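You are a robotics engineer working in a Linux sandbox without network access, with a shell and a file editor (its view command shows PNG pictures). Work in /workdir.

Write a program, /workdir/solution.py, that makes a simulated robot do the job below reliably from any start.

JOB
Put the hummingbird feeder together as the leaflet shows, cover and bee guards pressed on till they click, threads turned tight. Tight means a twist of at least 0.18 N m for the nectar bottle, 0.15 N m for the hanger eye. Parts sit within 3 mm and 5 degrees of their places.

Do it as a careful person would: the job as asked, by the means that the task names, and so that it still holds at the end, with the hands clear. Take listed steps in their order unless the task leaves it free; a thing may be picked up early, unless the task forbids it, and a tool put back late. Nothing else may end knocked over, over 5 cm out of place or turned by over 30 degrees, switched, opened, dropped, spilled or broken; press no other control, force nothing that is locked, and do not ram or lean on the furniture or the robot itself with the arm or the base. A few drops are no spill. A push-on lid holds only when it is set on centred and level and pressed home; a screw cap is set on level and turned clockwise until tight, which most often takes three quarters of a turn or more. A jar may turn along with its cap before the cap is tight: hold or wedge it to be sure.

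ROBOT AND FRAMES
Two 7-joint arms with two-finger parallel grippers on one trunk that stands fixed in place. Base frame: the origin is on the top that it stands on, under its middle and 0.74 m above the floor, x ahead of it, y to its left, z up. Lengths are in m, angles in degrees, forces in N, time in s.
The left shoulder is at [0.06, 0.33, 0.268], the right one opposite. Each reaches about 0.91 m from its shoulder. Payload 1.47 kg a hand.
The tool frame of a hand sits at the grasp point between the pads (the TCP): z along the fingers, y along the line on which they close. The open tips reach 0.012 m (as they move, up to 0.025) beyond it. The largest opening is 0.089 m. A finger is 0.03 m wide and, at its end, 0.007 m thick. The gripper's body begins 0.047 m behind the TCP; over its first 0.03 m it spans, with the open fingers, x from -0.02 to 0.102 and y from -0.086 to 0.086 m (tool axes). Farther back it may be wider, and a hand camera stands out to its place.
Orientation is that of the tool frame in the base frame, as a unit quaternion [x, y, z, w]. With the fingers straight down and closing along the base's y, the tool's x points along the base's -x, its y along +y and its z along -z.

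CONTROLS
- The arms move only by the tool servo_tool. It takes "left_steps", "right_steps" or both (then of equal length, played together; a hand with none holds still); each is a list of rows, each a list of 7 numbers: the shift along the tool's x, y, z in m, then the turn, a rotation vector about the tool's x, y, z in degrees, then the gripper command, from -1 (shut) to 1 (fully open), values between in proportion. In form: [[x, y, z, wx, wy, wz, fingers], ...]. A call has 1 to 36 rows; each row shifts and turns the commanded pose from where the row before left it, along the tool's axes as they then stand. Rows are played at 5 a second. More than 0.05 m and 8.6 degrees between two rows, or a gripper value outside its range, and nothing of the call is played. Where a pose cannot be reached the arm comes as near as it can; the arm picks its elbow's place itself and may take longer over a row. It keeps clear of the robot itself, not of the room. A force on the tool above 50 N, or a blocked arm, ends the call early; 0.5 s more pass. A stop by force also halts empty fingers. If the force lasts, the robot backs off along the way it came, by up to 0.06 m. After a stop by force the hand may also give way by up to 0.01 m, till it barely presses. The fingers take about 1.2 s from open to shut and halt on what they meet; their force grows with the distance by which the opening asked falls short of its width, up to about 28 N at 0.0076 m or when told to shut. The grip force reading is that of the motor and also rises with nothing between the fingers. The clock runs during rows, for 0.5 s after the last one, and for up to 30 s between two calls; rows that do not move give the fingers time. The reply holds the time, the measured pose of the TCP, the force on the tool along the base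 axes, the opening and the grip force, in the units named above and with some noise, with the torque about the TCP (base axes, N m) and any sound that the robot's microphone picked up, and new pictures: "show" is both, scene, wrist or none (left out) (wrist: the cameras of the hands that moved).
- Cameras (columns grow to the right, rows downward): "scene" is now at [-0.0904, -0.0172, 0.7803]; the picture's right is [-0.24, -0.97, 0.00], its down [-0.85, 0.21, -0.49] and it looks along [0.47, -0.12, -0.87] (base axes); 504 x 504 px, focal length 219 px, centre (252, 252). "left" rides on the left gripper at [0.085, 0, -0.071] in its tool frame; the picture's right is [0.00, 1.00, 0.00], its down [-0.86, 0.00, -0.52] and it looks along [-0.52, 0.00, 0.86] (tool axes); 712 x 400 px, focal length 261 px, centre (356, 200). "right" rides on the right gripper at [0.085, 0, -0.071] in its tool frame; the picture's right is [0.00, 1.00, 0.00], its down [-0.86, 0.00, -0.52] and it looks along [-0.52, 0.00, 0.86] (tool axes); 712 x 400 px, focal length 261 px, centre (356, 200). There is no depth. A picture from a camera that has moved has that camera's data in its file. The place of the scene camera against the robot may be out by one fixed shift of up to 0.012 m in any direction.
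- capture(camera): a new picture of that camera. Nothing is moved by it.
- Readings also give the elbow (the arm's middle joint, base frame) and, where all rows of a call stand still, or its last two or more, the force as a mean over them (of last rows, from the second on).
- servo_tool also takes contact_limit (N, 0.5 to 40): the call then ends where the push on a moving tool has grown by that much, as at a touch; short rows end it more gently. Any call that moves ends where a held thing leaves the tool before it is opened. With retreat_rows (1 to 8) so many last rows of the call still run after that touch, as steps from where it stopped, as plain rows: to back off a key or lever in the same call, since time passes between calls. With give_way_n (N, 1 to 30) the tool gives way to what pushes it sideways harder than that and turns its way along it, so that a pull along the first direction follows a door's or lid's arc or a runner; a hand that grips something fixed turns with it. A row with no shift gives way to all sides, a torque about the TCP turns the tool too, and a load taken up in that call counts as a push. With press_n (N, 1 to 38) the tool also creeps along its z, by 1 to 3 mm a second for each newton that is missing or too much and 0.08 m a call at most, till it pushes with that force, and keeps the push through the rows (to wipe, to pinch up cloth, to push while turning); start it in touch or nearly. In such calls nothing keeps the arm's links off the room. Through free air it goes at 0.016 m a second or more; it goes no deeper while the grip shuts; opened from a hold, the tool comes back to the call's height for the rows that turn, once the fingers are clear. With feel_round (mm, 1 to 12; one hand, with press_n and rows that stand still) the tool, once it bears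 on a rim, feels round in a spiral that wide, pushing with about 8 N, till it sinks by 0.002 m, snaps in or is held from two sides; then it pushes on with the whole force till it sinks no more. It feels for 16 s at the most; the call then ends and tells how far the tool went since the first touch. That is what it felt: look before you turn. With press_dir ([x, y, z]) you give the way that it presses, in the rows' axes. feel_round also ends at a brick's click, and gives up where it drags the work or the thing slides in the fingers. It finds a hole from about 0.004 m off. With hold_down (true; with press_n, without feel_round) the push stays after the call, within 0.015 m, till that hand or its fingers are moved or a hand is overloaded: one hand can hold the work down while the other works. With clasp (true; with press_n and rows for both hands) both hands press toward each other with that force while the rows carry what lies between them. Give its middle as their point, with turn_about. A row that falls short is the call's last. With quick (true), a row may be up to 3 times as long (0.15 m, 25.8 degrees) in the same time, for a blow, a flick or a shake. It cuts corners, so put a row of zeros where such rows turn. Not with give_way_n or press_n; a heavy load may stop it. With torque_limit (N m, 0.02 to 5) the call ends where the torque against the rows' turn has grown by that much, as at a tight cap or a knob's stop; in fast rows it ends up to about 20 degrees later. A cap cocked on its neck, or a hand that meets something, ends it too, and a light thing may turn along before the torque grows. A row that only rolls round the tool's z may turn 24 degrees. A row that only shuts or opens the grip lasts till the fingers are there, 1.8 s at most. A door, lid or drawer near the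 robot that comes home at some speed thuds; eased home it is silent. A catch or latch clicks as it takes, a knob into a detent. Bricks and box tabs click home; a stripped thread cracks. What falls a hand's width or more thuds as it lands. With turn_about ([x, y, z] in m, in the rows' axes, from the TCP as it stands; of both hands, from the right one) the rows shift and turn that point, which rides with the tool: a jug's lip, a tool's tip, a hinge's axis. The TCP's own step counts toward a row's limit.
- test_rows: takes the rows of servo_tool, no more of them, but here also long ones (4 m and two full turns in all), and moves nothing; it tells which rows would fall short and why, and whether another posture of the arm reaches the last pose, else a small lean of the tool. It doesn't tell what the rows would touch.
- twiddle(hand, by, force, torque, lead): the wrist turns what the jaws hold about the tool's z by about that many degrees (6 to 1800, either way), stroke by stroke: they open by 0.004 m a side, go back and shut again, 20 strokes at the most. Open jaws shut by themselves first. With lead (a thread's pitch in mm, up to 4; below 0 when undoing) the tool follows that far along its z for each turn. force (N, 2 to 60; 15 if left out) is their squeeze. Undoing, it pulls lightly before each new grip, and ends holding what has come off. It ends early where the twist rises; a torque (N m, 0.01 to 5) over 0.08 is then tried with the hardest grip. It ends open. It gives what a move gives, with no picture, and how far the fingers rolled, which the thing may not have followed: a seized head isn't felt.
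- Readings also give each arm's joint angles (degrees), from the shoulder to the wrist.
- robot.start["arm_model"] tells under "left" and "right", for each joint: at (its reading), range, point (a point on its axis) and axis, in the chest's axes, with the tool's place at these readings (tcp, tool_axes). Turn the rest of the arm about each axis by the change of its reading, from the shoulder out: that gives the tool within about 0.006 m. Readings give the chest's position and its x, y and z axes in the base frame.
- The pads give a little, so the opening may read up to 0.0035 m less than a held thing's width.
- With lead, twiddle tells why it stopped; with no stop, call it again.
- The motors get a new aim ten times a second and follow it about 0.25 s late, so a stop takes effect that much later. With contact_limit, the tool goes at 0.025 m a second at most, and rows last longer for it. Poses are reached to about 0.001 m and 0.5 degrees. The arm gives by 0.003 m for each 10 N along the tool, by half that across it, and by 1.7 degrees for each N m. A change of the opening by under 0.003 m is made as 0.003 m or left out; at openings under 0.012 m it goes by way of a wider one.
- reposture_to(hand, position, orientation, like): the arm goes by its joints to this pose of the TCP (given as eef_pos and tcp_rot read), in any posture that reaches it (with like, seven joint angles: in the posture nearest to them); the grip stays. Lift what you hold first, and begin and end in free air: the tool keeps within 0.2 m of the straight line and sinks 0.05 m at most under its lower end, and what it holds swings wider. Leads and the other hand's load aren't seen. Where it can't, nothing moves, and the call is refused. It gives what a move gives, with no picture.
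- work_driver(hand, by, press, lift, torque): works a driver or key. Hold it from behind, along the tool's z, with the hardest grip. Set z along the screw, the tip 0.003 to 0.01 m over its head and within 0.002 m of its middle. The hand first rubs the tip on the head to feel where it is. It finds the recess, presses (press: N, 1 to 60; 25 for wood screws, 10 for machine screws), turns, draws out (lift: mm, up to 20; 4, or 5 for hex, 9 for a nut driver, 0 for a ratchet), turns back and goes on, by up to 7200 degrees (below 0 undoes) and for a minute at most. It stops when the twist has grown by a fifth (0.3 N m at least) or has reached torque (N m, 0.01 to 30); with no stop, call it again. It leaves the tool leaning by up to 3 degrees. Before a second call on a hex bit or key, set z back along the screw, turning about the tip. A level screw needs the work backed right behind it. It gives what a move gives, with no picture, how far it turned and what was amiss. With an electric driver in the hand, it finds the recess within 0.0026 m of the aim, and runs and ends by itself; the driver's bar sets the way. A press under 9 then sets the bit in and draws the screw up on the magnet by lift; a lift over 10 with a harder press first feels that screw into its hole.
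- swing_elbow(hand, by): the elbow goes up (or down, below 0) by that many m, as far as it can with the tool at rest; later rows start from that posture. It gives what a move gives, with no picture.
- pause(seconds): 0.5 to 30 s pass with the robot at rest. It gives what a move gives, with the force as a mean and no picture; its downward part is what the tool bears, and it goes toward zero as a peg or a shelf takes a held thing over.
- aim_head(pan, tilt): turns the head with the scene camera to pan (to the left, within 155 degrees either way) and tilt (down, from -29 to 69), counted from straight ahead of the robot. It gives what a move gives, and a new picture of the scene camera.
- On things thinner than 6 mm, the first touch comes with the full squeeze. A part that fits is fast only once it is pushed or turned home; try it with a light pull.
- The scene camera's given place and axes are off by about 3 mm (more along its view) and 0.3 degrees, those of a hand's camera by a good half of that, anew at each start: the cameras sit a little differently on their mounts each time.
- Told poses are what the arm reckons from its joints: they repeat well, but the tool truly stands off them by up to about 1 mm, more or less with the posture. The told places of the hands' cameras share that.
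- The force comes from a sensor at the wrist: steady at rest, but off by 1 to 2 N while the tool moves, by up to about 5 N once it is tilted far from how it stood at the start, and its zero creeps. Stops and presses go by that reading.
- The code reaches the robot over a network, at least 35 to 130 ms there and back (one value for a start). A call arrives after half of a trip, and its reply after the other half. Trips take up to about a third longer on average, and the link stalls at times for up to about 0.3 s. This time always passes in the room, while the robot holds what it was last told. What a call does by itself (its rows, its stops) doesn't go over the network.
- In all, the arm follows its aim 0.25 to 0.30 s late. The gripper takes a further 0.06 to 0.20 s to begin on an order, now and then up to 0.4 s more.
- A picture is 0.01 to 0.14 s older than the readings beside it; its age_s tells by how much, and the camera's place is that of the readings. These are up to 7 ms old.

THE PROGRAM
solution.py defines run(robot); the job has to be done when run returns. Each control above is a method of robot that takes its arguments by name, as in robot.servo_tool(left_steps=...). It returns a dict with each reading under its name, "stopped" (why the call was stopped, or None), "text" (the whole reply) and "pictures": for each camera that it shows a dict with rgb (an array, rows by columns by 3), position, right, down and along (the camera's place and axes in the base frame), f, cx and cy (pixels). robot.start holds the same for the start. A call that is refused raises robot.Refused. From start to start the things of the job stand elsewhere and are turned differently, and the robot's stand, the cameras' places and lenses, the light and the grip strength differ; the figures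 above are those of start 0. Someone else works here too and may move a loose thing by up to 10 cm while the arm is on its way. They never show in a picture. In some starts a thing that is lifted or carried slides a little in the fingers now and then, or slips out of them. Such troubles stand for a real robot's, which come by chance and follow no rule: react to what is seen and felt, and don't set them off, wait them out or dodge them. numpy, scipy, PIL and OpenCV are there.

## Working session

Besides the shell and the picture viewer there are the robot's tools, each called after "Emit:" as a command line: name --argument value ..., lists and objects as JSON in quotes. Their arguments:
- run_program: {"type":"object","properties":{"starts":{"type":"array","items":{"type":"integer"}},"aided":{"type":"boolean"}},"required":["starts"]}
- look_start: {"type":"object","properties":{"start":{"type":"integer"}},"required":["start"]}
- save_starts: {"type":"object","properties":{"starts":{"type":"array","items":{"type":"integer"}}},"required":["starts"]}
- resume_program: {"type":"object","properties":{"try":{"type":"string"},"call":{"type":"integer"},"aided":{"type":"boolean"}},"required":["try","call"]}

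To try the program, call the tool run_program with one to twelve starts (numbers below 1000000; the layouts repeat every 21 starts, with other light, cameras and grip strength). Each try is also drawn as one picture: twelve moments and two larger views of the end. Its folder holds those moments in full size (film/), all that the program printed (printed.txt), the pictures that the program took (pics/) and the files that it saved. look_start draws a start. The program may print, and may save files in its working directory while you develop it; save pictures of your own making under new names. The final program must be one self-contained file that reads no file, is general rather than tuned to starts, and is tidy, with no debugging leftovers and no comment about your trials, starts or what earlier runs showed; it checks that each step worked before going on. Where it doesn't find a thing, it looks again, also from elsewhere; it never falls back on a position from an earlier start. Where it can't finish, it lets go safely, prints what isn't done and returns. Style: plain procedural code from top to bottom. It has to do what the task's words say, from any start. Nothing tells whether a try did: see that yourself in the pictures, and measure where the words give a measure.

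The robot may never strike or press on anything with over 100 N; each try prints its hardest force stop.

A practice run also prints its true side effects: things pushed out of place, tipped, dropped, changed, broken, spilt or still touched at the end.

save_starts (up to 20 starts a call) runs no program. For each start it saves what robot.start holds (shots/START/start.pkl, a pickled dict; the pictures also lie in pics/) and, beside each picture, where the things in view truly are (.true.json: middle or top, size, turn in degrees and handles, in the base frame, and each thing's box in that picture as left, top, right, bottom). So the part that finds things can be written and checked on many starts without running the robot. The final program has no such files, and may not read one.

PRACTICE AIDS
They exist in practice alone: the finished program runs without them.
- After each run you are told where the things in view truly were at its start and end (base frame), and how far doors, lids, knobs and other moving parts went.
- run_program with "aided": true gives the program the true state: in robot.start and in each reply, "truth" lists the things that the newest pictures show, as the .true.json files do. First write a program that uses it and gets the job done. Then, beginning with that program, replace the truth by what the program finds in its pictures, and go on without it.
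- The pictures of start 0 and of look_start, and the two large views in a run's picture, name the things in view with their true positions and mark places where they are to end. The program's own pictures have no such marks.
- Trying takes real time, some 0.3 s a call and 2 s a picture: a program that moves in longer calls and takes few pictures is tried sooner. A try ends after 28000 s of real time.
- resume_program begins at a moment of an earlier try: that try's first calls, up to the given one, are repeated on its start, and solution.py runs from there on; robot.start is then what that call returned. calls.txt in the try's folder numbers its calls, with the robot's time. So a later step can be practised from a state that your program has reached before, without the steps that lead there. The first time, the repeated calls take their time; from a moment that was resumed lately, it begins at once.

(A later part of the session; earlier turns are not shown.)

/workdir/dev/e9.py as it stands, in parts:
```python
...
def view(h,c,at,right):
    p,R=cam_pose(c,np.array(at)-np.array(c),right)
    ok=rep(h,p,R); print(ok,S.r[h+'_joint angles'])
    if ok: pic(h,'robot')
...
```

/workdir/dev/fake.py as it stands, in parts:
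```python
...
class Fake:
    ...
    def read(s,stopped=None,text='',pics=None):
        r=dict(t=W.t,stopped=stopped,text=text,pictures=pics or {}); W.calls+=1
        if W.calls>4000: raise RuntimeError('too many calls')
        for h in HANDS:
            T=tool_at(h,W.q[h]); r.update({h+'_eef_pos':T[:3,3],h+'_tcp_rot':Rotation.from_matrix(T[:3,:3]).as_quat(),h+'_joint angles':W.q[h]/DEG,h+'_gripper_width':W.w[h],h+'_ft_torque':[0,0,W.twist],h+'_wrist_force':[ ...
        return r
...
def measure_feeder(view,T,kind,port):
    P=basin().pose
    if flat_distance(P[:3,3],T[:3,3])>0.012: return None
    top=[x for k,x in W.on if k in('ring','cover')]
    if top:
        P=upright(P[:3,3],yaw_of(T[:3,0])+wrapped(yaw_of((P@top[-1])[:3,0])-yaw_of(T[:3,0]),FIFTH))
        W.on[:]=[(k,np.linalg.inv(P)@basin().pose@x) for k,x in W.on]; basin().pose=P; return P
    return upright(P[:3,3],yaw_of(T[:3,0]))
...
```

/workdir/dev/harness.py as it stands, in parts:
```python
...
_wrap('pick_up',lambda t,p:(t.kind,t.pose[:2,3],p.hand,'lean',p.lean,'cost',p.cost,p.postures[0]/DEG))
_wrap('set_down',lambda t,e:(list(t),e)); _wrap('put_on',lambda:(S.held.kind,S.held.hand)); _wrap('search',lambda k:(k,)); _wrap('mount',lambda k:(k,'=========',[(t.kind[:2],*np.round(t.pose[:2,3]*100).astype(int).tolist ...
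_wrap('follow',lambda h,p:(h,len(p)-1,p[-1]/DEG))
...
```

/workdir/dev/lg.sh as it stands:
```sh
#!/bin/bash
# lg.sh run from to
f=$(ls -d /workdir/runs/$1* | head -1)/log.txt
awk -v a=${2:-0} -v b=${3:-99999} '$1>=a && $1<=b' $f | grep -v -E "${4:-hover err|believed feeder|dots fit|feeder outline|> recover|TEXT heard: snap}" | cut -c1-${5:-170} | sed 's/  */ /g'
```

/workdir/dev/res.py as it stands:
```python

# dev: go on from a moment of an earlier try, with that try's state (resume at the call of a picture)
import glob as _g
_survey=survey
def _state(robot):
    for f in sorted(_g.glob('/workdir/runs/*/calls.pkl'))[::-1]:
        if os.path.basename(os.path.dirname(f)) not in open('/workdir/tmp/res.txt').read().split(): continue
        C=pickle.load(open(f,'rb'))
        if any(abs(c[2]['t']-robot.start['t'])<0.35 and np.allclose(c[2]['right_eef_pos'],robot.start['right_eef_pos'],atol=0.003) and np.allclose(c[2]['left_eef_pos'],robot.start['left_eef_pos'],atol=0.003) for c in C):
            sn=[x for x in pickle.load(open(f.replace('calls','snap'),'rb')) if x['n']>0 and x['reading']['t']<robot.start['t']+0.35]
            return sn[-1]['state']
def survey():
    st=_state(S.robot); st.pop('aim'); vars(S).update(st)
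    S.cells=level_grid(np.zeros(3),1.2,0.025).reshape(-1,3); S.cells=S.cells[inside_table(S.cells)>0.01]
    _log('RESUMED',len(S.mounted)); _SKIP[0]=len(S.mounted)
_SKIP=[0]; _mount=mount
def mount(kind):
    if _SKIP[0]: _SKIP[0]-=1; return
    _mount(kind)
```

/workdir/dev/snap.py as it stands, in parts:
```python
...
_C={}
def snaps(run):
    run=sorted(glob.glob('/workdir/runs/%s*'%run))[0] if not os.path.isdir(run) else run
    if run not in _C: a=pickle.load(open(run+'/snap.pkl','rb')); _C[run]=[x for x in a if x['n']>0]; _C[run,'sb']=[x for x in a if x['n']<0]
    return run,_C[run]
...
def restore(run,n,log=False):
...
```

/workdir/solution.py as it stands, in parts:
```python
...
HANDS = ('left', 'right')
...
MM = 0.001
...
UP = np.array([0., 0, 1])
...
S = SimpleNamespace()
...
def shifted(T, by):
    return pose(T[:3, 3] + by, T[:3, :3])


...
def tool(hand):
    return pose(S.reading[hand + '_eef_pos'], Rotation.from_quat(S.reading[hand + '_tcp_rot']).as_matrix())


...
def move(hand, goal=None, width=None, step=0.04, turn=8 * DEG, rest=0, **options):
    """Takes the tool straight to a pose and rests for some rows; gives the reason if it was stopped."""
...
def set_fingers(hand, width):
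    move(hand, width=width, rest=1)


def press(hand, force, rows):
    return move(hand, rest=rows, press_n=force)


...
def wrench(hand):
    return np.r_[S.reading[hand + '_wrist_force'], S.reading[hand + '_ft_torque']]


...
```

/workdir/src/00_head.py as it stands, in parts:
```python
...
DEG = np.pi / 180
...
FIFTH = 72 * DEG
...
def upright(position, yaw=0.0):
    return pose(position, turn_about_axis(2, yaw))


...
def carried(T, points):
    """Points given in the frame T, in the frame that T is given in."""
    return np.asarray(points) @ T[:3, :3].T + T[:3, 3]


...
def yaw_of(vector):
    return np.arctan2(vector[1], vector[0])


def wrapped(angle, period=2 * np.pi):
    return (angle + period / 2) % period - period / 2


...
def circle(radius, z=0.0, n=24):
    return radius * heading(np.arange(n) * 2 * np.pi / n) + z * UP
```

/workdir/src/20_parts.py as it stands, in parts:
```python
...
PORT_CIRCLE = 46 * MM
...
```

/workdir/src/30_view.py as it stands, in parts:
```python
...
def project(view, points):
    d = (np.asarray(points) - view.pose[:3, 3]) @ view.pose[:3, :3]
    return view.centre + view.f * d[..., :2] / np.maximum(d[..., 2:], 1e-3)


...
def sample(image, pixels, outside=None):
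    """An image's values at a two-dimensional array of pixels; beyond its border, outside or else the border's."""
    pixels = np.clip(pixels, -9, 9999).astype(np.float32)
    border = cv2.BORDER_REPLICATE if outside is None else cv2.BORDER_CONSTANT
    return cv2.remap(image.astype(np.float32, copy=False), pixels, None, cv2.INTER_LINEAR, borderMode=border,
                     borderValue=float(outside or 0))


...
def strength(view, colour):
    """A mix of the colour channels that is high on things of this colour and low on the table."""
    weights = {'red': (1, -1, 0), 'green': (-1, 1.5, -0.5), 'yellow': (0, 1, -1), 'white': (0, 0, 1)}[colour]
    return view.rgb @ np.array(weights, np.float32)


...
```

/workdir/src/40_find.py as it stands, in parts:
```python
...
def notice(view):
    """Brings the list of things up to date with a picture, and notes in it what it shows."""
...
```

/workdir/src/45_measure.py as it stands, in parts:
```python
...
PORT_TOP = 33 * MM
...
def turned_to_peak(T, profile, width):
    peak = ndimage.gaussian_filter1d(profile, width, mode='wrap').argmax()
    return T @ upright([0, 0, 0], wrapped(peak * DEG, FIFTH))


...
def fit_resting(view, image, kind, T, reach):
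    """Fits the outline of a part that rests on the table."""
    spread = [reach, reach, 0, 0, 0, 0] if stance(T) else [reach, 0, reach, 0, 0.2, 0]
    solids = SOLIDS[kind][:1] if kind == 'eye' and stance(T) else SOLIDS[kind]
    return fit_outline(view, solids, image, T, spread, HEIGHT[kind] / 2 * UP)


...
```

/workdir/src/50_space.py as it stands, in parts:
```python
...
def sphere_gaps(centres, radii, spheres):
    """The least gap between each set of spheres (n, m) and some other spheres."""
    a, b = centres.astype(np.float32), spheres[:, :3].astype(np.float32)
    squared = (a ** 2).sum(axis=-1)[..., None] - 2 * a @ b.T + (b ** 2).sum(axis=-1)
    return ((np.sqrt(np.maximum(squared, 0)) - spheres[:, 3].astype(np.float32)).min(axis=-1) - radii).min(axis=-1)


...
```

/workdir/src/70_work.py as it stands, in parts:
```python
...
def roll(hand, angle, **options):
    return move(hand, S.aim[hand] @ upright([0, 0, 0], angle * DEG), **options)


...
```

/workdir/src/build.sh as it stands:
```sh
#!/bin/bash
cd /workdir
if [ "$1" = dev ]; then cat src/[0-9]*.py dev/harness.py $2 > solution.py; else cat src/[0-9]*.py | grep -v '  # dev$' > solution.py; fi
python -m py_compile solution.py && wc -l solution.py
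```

Emit:
resume_program --try "027_start124" --call 473 --aided true

```text
start 124: the program ran to its end; ended at 827 s after 0 calls; force stops 0; side effects: none; picture: runs/031_start124/film.png
truly, at the start (base frame, m): feeder basin middle [0.381, -0.106, 0.017], turned 132.0 degrees; perch ring middle [0.493, -0.278, 0.006], turned -133.0 degrees; feeder flower middle [0.742, -0.266, 0.004], turned -148.0 degrees; feeder flower middle [0.571, -0.122, 0.004], turned 108.0 degrees; feeder flower middle [0.533, -0.052, 0.004], turned 4.0 degrees; feeder flower middle [0.722, -0.346, 0.004], turned 62.0 degrees; feeder flower middle [0.645, -0.204, 0.004], turned 9.0 degrees; ant moat middle [0.594, -0.389, 0.007], turned 125.0 degrees; feeder cover middle [0.261, 0.032, 0.018], turned 53.0 degrees; bee guard middle [0.405, 0.145, 0.007], turned -86.0 degrees; bee guard middle [0.384, 0.193, 0.007], turned -53.0 degrees; bee guard middle [0.463, -0.016, 0.007], turned 46.0 degrees; bee guard middle [0.432, 0.06, 0.007], turned 33.0 degrees; nectar bottle middle [0.23, 0.269, 0.026], turned 106.0 degrees; hanger eye middle [0.107, 0.14, 0.011], turned 68.0 degrees; leaflet middle [0.401, -0.498, 0.133], turned 133.0 degrees
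truly, at the end (base frame, m): feeder basin middle [0.2, -0.148, 0.017], turned 14.0 degrees; perch ring middle [0.201, -0.147, 0.014], turned 78.0 degrees; feeder flower middle [0.156, -0.137, 0.042], turned -170.0 degrees; feeder flower middle [0.176, -0.187, 0.042], turned 120.0 degrees; feeder flower middle [0.242, -0.13, 0.042], turned -39.0 degrees; feeder flower middle [0.23, -0.183, 0.042], turned 40.0 degrees; feeder flower middle [0.196, -0.103, 0.042], turned 46.0 degrees; ant moat middle [0.594, -0.389, 0.007], turned 125.0 degrees; feeder cover middle [0.2, -0.148, 0.041], turned 5.0 degrees; bee guard middle [0.176, -0.187, 0.053], turned -100.0 degrees; bee guard middle [0.197, -0.102, 0.053], turned 156.0 degrees; bee guard middle [0.23, -0.183, 0.053], turned -30.0 degrees; bee guard middle [0.156, -0.138, 0.053], turned 32.0 degrees; bee guard middle [0.243, -0.131, 0.053], turned 20.0 degrees; nectar bottle middle [0.23, 0.269, 0.026], turned 106.0 degrees; hanger eye middle [0.107, 0.14, 0.011], turned 68.0 degrees
Traceback (most recent call last):
  File "solution.py", line 2313, in run
    try: _run(_Robot(robot))
         ~~~~^^^^^^^^^^^^^^^
  File "solution.py", line 2233, in run
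    if not persist(lambda: mount(kind), 15):
           ~~~~~~~^^^^^^^^^^^^^^^^^^^^^^^^^
  File "solution.py", line 2185, in persist
    step()
    ~~~~^^
  File "solution.py", line 2233, in <lambda>
    if not persist(lambda: mount(kind), 15):
                           ~~~~~^^^^^^
  File "solution.py", line 2336, in mount
    _mount(kind)
    ~~~~~~^^^^^^
  File "solution.py", line 2302, in g
    try: return f(*a,**k)
                ~^^^^^^^^
  File "solution.py", line 2206, in mount
    fetch(kind, free_ports(kind))
    ~~~~~^^^^^^^^^^^^^^^^^^^^^^^^
  File "solution.py", line 1957, in fetch
    if effort > 2 and shift(thing, takers, effort - 0.6):
                      ~~~~~^^^^^^^^^^^^^^^^^^^^^^^^^^^^^
  File "solution.py", line 2301, in g
    _log('>',name,*show(*a,**k)); S.begun=getattr(S,'begun',0) or name=='mount'
                   ~~~~^^^^^^^^
TypeError: <lambda>() takes 2 positional arguments but 3 were given

t 826.6 calls 0 pics 0 cpu 0
```

```bash
cd /workdir; sed -i "s/_wrap('shift',lambda t,h:(t.kind,))/_wrap('shift',lambda t,h,l=None:(t.kind,l))/" dev/harness.py; src/build.sh dev dev/res.py
```

```text
2336 solution.py
```

Emit:
resume_program --try "027_start124" --call 473 --aided true

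```text
start 124: the program ran to its end; ended at 1182 s after 222 calls; force stops 0; side effects: none; picture: runs/032_start124/film.png
truly, at the start (base frame, m): feeder basin middle [0.381, -0.106, 0.017], turned 132.0 degrees; perch ring middle [0.493, -0.278, 0.006], turned -133.0 degrees; feeder flower middle [0.742, -0.266, 0.004], turned -148.0 degrees; feeder flower middle [0.571, -0.122, 0.004], turned 108.0 degrees; feeder flower middle [0.533, -0.052, 0.004], turned 4.0 degrees; feeder flower middle [0.722, -0.346, 0.004], turned 62.0 degrees; feeder flower middle [0.645, -0.204, 0.004], turned 9.0 degrees; ant moat middle [0.594, -0.389, 0.007], turned 125.0 degrees; feeder cover middle [0.261, 0.032, 0.018], turned 53.0 degrees; bee guard middle [0.405, 0.145, 0.007], turned -86.0 degrees; bee guard middle [0.384, 0.193, 0.007], turned -53.0 degrees; bee guard middle [0.463, -0.016, 0.007], turned 46.0 degrees; bee guard middle [0.432, 0.06, 0.007], turned 33.0 degrees; nectar bottle middle [0.23, 0.269, 0.026], turned 106.0 degrees; hanger eye middle [0.107, 0.14, 0.011], turned 68.0 degrees; leaflet middle [0.401, -0.498, 0.133], turned 133.0 degrees
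truly, at the end (base frame, m): feeder basin middle [0.201, -0.152, 0.017], turned -15.0 degrees; perch ring middle [0.202, -0.152, 0.014], turned 50.0 degrees; feeder flower middle [0.167, -0.121, 0.042], turned 162.0 degrees; feeder flower middle [0.161, -0.175, 0.042], turned 91.0 degrees; feeder flower middle [0.247, -0.157, 0.042], turned -68.0 degrees; feeder flower middle [0.21, -0.197, 0.042], turned 11.0 degrees; feeder flower middle [0.22, -0.11, 0.042], turned 16.0 degrees; ant moat middle [0.201, -0.152, 0.18], turned 66.0 degrees; feeder cover middle [0.201, -0.152, 0.041], turned -24.0 degrees; bee guard middle [0.161, -0.175, 0.053], turned -128.0 degrees; bee guard middle [0.22, -0.11, 0.053], turned 127.0 degrees; bee guard middle [0.211, -0.197, 0.053], turned -58.0 degrees; bee guard middle [0.167, -0.121, 0.053], turned 4.0 degrees; bee guard middle [0.247, -0.157, 0.053], turned -9.0 degrees; nectar bottle middle [0.201, -0.152, 0.113], turned -29.0 degrees; hanger eye middle [0.201, -0.152, 0.204], turned 144.0 degrees
The feeder is assembled.
t 1181.8 calls 222 pics 13 cpu 9
```

```bash
cd /workdir; grep -E "stroke|bear|TEXT|STOP|SETBACK|home|WIDTH" runs/032_start124/log.txt | cut -c1-110 | sed 's/ c[0-9]* p[0-9]*//'
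```

```text
 899.2 home at 45.5
 904.5 stroke False 43.4 [-1.2,1.7,8.5,0.14,0.08,0.04]
 918.0 stroke False 41.6 [-0.7,2.1,8.,0.11,0.09,0.03]
 931.2 stroke False 39.6 [1.1,2.1,8.1,-0.16,0.07,0.03]
 945.4 stroke True 37.9 [-0.2,1.1,1.5,-0.09,-0.06,-0.03]
 946.9 bear 4 [-0.6,2.7,6.6,0.06,0.02,-0.01] 37.9
 948.3 bear 8 [-1.,2.8,9.6,0.1,0.,0.] 37.9
 949.7 bear 12 [-1.4,3.2,14.8,0.2,0.1,0.] 37.8
 951.2 bear 15 [-0.2,1.8,15.5,0.2,0.1,0.] 37.8
 952.6 bear 17 [-0.8,2.2,17.5,0.3,0.1,0.2] 37.8
 954.0 bear 17 [-0.6,-0.5,16.5,0.3,0.,0.2] 37.7
 955.4 bear 17 [-0.6,-0.3,16.6,0.3,-0.1,0.3] 37.7
 956.9 bear 17 [-0.6,0.5,18.2,0.3,-0.1,0.3] 37.6
1005.0 home at 173.5
1083.4 home at 180.4
1088.3 stroke False 180.0 [-0.6,0.7,7.2,0.11,-0.01,0.03]
1101.3 stroke False 178.9 [-0.4,1.,8.3,0.16,0.27,0.03]
1114.7 stroke False 178.4 [0.8,0.8,8.1,0.17,0.08,0.02]
1127.8 stroke False 178.3 [-0.8,2.,8.8,0.14,0.06,0.03]
1140.6 stroke False 177.6 [0.4,1.,8.7,0.05,0.06,0.01]
1153.6 stroke False 177.3 [-1.1,1.7,8.1,0.14,0.02,0.04]
1162.8 stroke True 177.5 [-0.1,-0.1,1.3,-0.01,-0.08,0.08]
1164.3 bear 4 [-0.4,1.7,6.3,0.1,0.01,0.04] 177.5
1165.7 bear 8 [-0.8,2.,10.6,0.2,0.1,0.] 177.4
1167.1 bear 12 [-1.5,3.7,14.,0.2,0.1,0.] 177.4
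1168.6 bear 15 [-0.3,2.5,16.2,0.2,0.1,0.] 177.4
1170.0 bear 17 [-0.2,1.9,18.8,0.2,0.1,0.1] 177.3
1171.4 bear 17 [-0.4,2.,18.6,0.2,-0.1,0.1] 177.3
1172.8 bear 17 [0.1,-0.8,18.,0.2,-0.,0.1] 177.3
1174.3 bear 17 [-0.6,1.,18.7,0.2,-0.1,0.2] 177.3
1175.7 bear 17 [-0.2,0.4,18.4,0.2,0.1,0.2] 177.2
```

```bash
cd /workdir; cat > tmp/pop.py <<'E'

def run(robot):
    vars(S).update(robot=robot, reading=robot.start, clicks=0, held=None, fingers={'left': 1.0, 'right': -1.0}, log=lambda *a: None)
    h = 'right'; S.aim = {hand: tool(hand) for hand in HANDS}
    idle = np.array([0.2, -0.5, 0.3, 0.06, 0.02, 0])
    def rep(n): print(n, np.round(tool(h)[:3, 3] * 1000, 1), np.round(wrench(h) - idle, 1), [l for l in S.reading['text'].split('\n') if 'heard' in l])
    def bear(force):
        aside = 0.25 * MM * (wrench(h) - idle)[:3] * [1, 1, 0]
        move(h, shifted(S.aim[h], aside), rest=3, press_n=force); rep(force)
    for f in (25, 28, 31, 34, 20, 5): bear(f)
    press(h, 1, 4); rep('unload')
    for up in (0.006, 0.02):
        move(h, shifted(S.aim[h], up * UP), step=0.002, rest=2); rep('up')
        move(h, shifted(S.aim[h], -(up + 0.002) * UP), step=0.001, contact_limit=3); rep('down')
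        for f in (8, 14, 20, 24, 28, 31, 10): bear(f)
        press(h, 1, 4); rep('unload')
        if S.clicks: break
    set_fingers(h, 0.04); move(h, shifted(S.aim[h], 0.08 * UP))
E
cat src/*.py tmp/pop.py | grep -v '  # dev$' > solution.py
```

```text
(no output)
```

Emit:
resume_program --try "027_start130" --call 541 --aided true

```text
start 130: the program ran to its end; ended at 881 s after 29 calls; force stops 1, the hardest at 50 N; side effects: none; picture: runs/033_start130/film.png
truly, at the start (base frame, m): feeder basin middle [0.32, -0.088, 0.017], turned 134.0 degrees; perch ring middle [0.427, -0.294, 0.006], turned -148.0 degrees; feeder flower middle [0.664, -0.266, 0.004], turned 24.0 degrees; feeder flower middle [0.567, -0.056, 0.004], turned -57.0 degrees; feeder flower middle [0.458, -0.108, 0.004], turned -86.0 degrees; feeder flower middle [0.726, -0.419, 0.004], turned 29.0 degrees; feeder flower middle [0.229, -0.022, 0.004], turned -10.0 degrees; ant moat middle [0.615, -0.177, 0.007], turned -89.0 degrees; feeder cover middle [0.138, -0.184, 0.018], turned 173.0 degrees; bee guard middle [0.533, -0.016, 0.007], turned 169.0 degrees; nectar bottle middle [-0.055, 0.245, 0.026], turned -154.0 degrees; hanger eye middle [0.263, 0.095, 0.011], turned -145.0 degrees; leaflet middle [0.288, -0.502, 0.133], turned 138.0 degrees
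truly, at the end (base frame, m): feeder basin middle [0.316, -0.093, 0.017], turned 110.0 degrees; perch ring middle [0.316, -0.092, 0.014], turned -113.0 degrees; feeder flower middle [0.293, -0.053, 0.041], turned -3.0 degrees; feeder flower middle [0.31, -0.139, 0.041], turned -142.0 degrees; feeder flower middle [0.357, -0.112, 0.041], turned -74.0 degrees; feeder flower middle [0.347, -0.059, 0.041], turned 133.0 degrees; feeder flower middle [0.271, -0.102, 0.041], turned -17.0 degrees; ant moat middle [0.316, -0.093, 0.18], turned -110.0 degrees; feeder cover middle [0.316, -0.093, 0.04], turned 174.0 degrees; bee guard middle [0.31, -0.139, 0.052], turned -168.0 degrees; bee guard middle [0.271, -0.102, 0.052], turned -2.0 degrees; bee guard middle [0.347, -0.059, 0.052], turned 24.0 degrees; bee guard middle [0.357, -0.112, 0.052], turned 31.0 degrees; bee guard middle [0.293, -0.053, 0.052], turned -79.0 degrees; nectar bottle middle [0.316, -0.093, 0.113], turned 176.0 degrees; hanger eye middle [0.316, -0.093, 0.204], turned -74.0 degrees
25 [327.5 -82.3 229.5] [-2.6 -1.8 25.1 -0.3  0.3  0.1] []
28 [327.3 -82.3 229.5] [-1.5 -2.3 28.1 -0.3  0.3  0.1] []
31 [327.4 -82.4 229.5] [-2.5 -1.5 31.3 -0.3  0.3  0.1] []
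34 [327.2 -82.4 229.4] [-1.5 -2.2 34.6 -0.4  0.3  0.1] []
20 [326.4 -83.6 229.9] [ 3.1  3.9 19.3 -0.2  0.1  0. ] []
5 [324.3 -85.3 229.3] [ 1.3  1.6  5.4 -0.   0.   0. ] []
unload [322.7 -86.8 229.7] [ 0.4  0.7  0.6  0.  -0.   0. ] []
up [322.9 -86.8 234.1] [-0.3  0.4 -2.1 -0.  -0.   0. ] []
down [323.3 -86.5 230.8] [-0.3 -0.5  0.1  0.   0.   0. ] []
8 [323.4 -86.2 230.7] [-0.7 -0.7  6.7 -0.1  0.1  0. ] []
14 [324.2 -85.7 230.5] [-2.  -2.  13.8 -0.2  0.2  0. ] []
20 [324.9 -85.4 230.2] [-1.8 -1.6 19.7 -0.4  0.4  0. ] []
24 [324.2 -85.4 229.4] [-3.  -3.6 23.6 -0.4  0.2  0. ] []
28 [324.3 -85.5 229.4] [-4.5 -3.1 28.4 -0.4  0.3 -0. ] []
31 [324.2 -85.7 229.4] [-3.  -1.3 30.6 -0.5  0.3  0. ] []
10 [322.5 -87.  229.8] [ 3.2  2.2 10.7 -0.1 -0.   0. ] []
unload [319.4 -89.5 230.7] [ 0.3  1.3  1.3 -0.  -0.   0. ] []
up [319.3 -89.8 249.7] [-0.2  0.4 -2.  -0.  -0.   0. ] []
down [319.4 -89.5 230.6] [-0.2  0.3 -1.9 -0.  -0.   0. ] []
8 [319.8 -88.9 230.7] [-0.8 -1.5  6.  -0.1  0.1  0. ] []
14 [320.2 -88.9 230.6] [-1.6 -1.5 10.9 -0.2  0.2  0. ] []
20 [320.7 -88.2 230.3] [-1.7 -2.3 17.5 -0.3  0.3  0. ] []
24 [320.7 -88.1 230.1] [-2.  -1.8 20.7 -0.4  0.2  0. ] []
28 [320.2 -88.7 229.4] [-4.7 -4.9 27.2 -0.4  0.3  0. ] []
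31 [320.1 -89.  229.4] [-2.6 -1.2 29.1 -0.4  0.3  0. ] []
10 [318.6 -90.3 229.8] [ 2.1  2.7  8.4 -0.   0.   0. ] []
unload [315.3 -93.2 229.3] [-0.1  0.  -2.1  0.   0.   0. ] []
```

```bash
cd /workdir; cat > dev/yawlog.py <<'E'
import pickle,sys,glob
for run in sys.argv[1:]:
  for d in sorted(glob.glob('/workdir/runs/'+run+'*')):
    sn=[x for x in pickle.load(open(d+'/snap.pkl','rb')) if x['n']>0]; last=None; out=[]
    for x in sn:
        m=x['state']['mounted']; T={t['name']:t for t in x['truth'] or []}
        if len(m)>=2 and 'perch ring' in T and 'feeder cover' in T:
            v=round((T['perch ring']['yaw']-T['feeder cover']['yaw']+36)%72-36)
            if last is None or abs(v-last)>1: out.append('p%d(%d):%d'%(x['n'],len(m),v)); last=v
    print(d.split('/')[-1],*out)
E
python dev/yawlog.py 027 023_start11; dev/lg.sh 027_start122 60 150 'hover|> recover|touch|press|home|follow' 150 | head -24
```

```text
027_start120 p20(2):-1
027_start121 p20(2):6
027_start122 p20(2):-23
027_start123 p20(2):0 p65(15):2
027_start124 p29(2):1 p83(15):-1
027_start125 p20(2):-1
027_start126 p22(2):1
027_start127 p20(2):0
027_start128 p20(2):-3
027_start129 p23(2):0
027_start130 p20(2):0
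027_start131 p20(2):0
023_start110 p20(2):0
023_start111 p23(2):0
023_start112 p20(2):-1
023_start113 p20(2):-1
023_start114 p20(2):-10
023_start115 p22(2):19
023_start116 p20(2):1
023_start117 p22(2):0 p81(15):11
023_start118 p22(2):4
023_start119 p20(2):0
 60.8 c43 p16 true-believed load (tool axes) [-0.33,0.24,0.32] tilt 0
 60.8 c43 p16 feeder outline [380.9,-120.4] 1
 60.8 c43 p16 true-believed feeder [0.15,0.39] cover [-209.9,118.4] 22.0
 82.8 c54 p17 shows ring 0.414
 82.8 c54 p17 > mount cover ========= 
 82.8 c54 p17 > pick_up cover [0.17,-0.] right lean 0 cost 0.0284 [71.2,-18.3,1.1,146.6,0.4,51.8,126.]
 87.5 c58 p18 examine cover (([171.1,-1.7] 1 0.971) ([171.1,-1.7] 1 0.971))
 93.8 c61 p18 gripped cover w 48.8 tcp [171.7,-1.7,47.8] F 27.3
 96.0 c63 p18 > put_on cover right
 99.9 c66 p19 true-believed load (tool axes) [0.3,0.02,0.6] tilt 0
 99.9 c66 p19 slide cover 0.5 0.417 0.417
 99.9 c66 p19 feeder outline [380.5,-120.2] 0.8
 99.9 c66 p19 true-believed feeder [0.51,0.24] cover [130.5,63.2] 19.0
 112.9 c73 p19 TEXT heard: snap
 114.9 c73 p19 click? 28 1 14.4 (-4.5 -1.4 20.3)
 119.5 c78 p20 shows cover 0.975
 119.5 c78 p20 > mount flower ========= 
 119.5 c78 p20 > pick_up flower [0.63,-0.1] right lean 0 cost 0.372 [24.7,34.5,-0.6,92.1,0.4,53.4,78.]
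 123.9 c82 p21 examine flower (([626.,-100.8] 0.886 0.852) ([625.9,-100.8] 0.886 0.851))
 129.7 c85 p21 gripped flower w 28.4 tcp [626.3,-100.8,26.5] F 28.0
 131.9 c87 p21 > put_on flower right
 134.6 c90 p22 true-believed load (tool axes) [0.42,0.77,0.] tilt 0
 134.6 c90 p22 feeder outline [381.1,-121.6] 1
 134.6 c90 p22 dots fit [-0.08,-0.07,-0.09] [0.01,0.06,0.02,0.03,0.03]
```

```bash
cd /workdir; cat > tmp/t_spoke.py <<'E'
exec(open('/workdir/dev/snap.py').read())
import sys
ims=[]
for d in sorted(glob.glob('/workdir/runs/02[237]*')):
    r,s=snaps(d)
    for x in s:
        st=x['state']
        if len(st['mounted'])==1 and st['held'] is not None and st['held'].kind=='cover' and x['cam']==st['held'].hand:
            T={t['name']:t for t in x['truth']}
            if 'perch ring' not in T or 'feeder basin' not in T or 'feeder cover' not in T: continue
            v=restore(d,x['n']); notice(v)
            P=upright(np.array(T['feeder basin']['centre'])*[1,1,0],S.feeder_yaw); M=measure_feeder(v,P,'cover',0)
            tr=(T['perch ring']['yaw']+90)*DEG
            e=lambda a:round(wrapped(a-tr,FIFTH)/DEG)
            ce=round(wrapped(yaw_of((tool(S.held.hand)@S.held.pose)[:3,0])-(T['feeder cover']['yaw']+90)*DEG,FIFTH)/DEG)
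            print(d[-3:],x['n'],'prior',e(S.feeder_yaw),'meas',M is not None and e(yaw_of(M[:3,0])),'cover',ce,end=' | ')
            if d[-3:] in('122','115') : ims.append(v.raw[...,::-1])
    _C.clear()
cv2.imwrite('/workdir/tmp/o.png',np.vstack(ims[-2:]))
E
python tmp/t_spoke.py
```

```text
101 19 prior -5 meas 1 cover -2 | 102 19 prior -2 meas 0 cover -2 | 103 22 prior 0 meas 0 cover -5 | 104 20 prior 1 meas 0 cover 0 | 105 19 prior -1 meas 0 cover 0 | 105 21 prior -1 meas 0 cover 0 | 106 22 prior -1 meas 0 cover 0 | 107 19 prior -1 meas -1 cover -28 | t96 19 prior -3 meas False cover -5 | t96 21 prior -3 meas -1 cover 0 | t97 19 prior 2 meas 0 cover 0 | t98 19 prior 1 meas 0 cover 0 | t99 22 prior 1 meas -2 cover 0 | t99 24 prior 1 meas 0 cover -1 | 109 19 prior 2 meas 0 cover 0 | 110 19 prior 1 meas 0 cover 0 | 111 22 prior -1 meas 0 cover 0 | 112 19 prior -3 meas 1 cover 0 | 113 19 prior 0 meas -1 cover -1 | 114 19 prior -1 meas 0 cover -13 | 115 19 prior 2 meas False cover -27 | 115 21 prior 2 meas 1 cover 19 | 116 19 prior -3 meas 0 cover 0 | 117 19 prior -1 meas False cover 5 | 117 21 prior -1 meas -1 cover -1 | 118 21 prior -6 meas 0 cover 4 | 119 19 prior 0 meas 1 cover 0 | 120 19 prior 1 meas 0 cover 0 | 121 19 prior -2 meas 0 cover 4 | 122 19 prior -1 meas 0 cover -20 | 123 19 prior -1 meas 0 cover 0 | 124 28 prior 0 meas 0 cover 1 | 125 19 prior 0 meas 1 cover 0 | 126 19 prior 0 meas -16 cover 1 | 126 21 prior 0 meas 0 cover 1 | 127 19 prior 2 meas 0 cover -1 | 128 19 prior -2 meas 0 cover -4 | 129 22 prior -2 meas 0 cover 0 | 130 19 prior -1 meas 0 cover 0 | 131 19 prior -1 meas -1 cover 0 | 
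```

View /workdir/tmp/o.png

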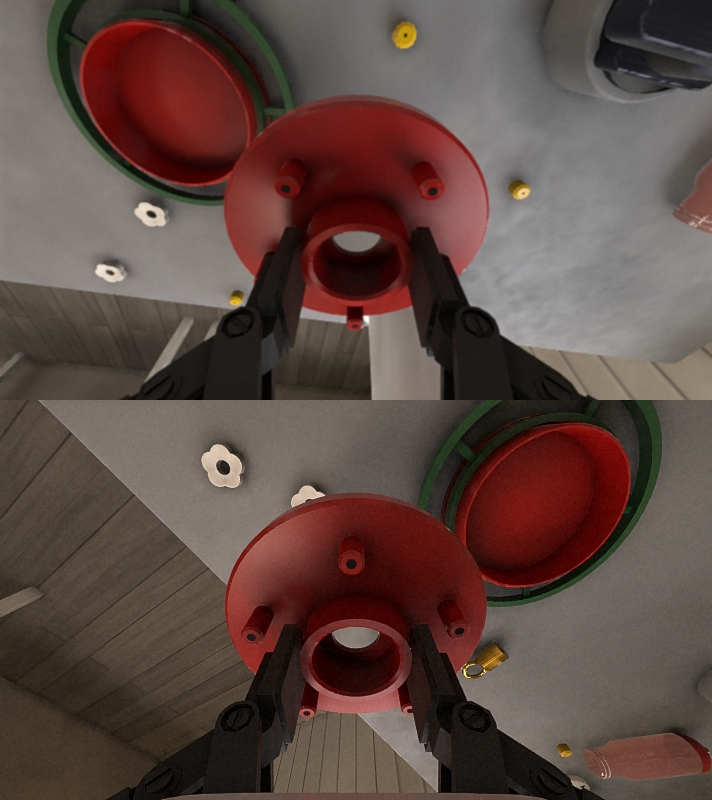

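```bash
cd /workdir; cat > tmp/t_cov.py <<'E'
exec(open('/workdir/dev/snap.py').read())
import sys
F='/workdir/tmp/cov.pkl'
if not os.path.exists(F):
  D=[]
  for d in sorted(glob.glob('/workdir/runs/02[237]*')):
    r,s=snaps(d)
    for x,y in zip(s,s[1:]):
        st=x['state']
        if len(st['mounted'])==1 and st['held'] is None and y['state']['held'] is not None and y['state']['held'].kind=='cover' and x['cam']!='scene':
            T={t['name']:t for t in x['truth']}
            if 'feeder cover' not in T: continue
            v=restore(d,x['n']); notice(v); t=T['feeder cover']
            P,sh=fit_resting(v,strength(v,'red'),'cover',upright(np.array(t['centre'])*[1,1,0],0),0.006)
            D.append((d[-3:],v,P,(t['yaw']+90)*DEG))
    _C.clear()
  pickle.dump(D,open(F,'wb'))
D=pickle.load(open(F,'rb'))
def dots(view,T,z,ch):
    ports=circle(PORT_CIRCLE,z,360)
    best=[]
    for dr in (-0.7,0,0.7):
        p=ports*[1+dr/46,1+dr/46,1]
        val=sample(view.rgb[...,0],project(view,carried(T,p+np.vstack([circle(0.0007,0,3),circle(0.0032,0,8)])[:,None])))
        best.append(1-val[:3].mean(axis=0)/(np.sort(val[3:],axis=0)[ch]+0.01))
    return np.maximum(np.max(best,axis=0),0).reshape(5,72).sum(axis=0)
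for ch in (0,1,3):
  out=[]
  for n,v,P,tr in D:
    pr=dots(v,P,PORT_TOP,ch); M=turned_to_peak(P,pr,1); k=pr.argmax()
    out.append((round(wrapped(yaw_of(M[:3,0])-tr,FIFTH)/DEG),round(np.roll(pr,-k)[6:-5].max()/pr.max(),1)))
  print(ch,[a for a,b in out],sorted(b for a,b in out)[-8:])
E
python tmp/t_cov.py | sed 's/np.float32//g; s/np.float64//g'
```

```text
0 [0, 0, 0, 0, 0, 0, 0, 0, 0, 0, 0, 0, 0, 0, 0, 0, 0, 0, 0, 0, 0, 0, 0, 0, 0, 0, 0, 0, 0, 0, 0, 0, 0, 0, 0, 0, 0, 0, 0, 0] [(0.0), (0.0), (0.0), (0.0), (0.0), (0.1), (0.1), (0.1)]
1 [0, 0, 0, 0, 0, 0, 0, 0, 0, 0, 0, 0, 0, 0, 0, 0, 0, 0, 0, 0, 0, 0, 0, 0, 0, 0, 0, 0, 0, 0, 0, 0, 0, 0, 0, 0, 0, 0, 0, 0] [(0.1), (0.1), (0.1), (0.1), (0.1), (0.1), (0.1), (0.1)]
3 [0, 0, 0, 0, 0, 0, 0, 0, 0, 0, 0, 0, 0, 0, 0, 0, 0, 0, 0, 0, 0, 0, 0, 0, 0, 0, 0, 0, 0, 0, 0, 0, 0, 0, 0, 0, 0, 0, 0, 0] [(0.2), (0.2), (0.2), (0.3), (0.3), (0.3), (0.3), (0.3)]
```

```bash
cd /workdir; wc -l src/*; cat src/build.sh
```

```text
    91 src/00_head.py
   143 src/10_arm.py
    59 src/20_parts.py
   122 src/30_view.py
    76 src/35_room.py
   191 src/40_find.py
   290 src/45_measure.py
   257 src/50_space.py
   268 src/55_grips.py
   272 src/60_move.py
   470 src/70_work.py
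     4 src/build.sh
  2243 total
#!/bin/bash
cd /workdir
if [ "$1" = dev ]; then cat src/[0-9]*.py dev/harness.py $2 > solution.py; else cat src/[0-9]*.py | grep -v '  # dev$' > solution.py; fi
python -m py_compile solution.py && wc -l solution.py
```

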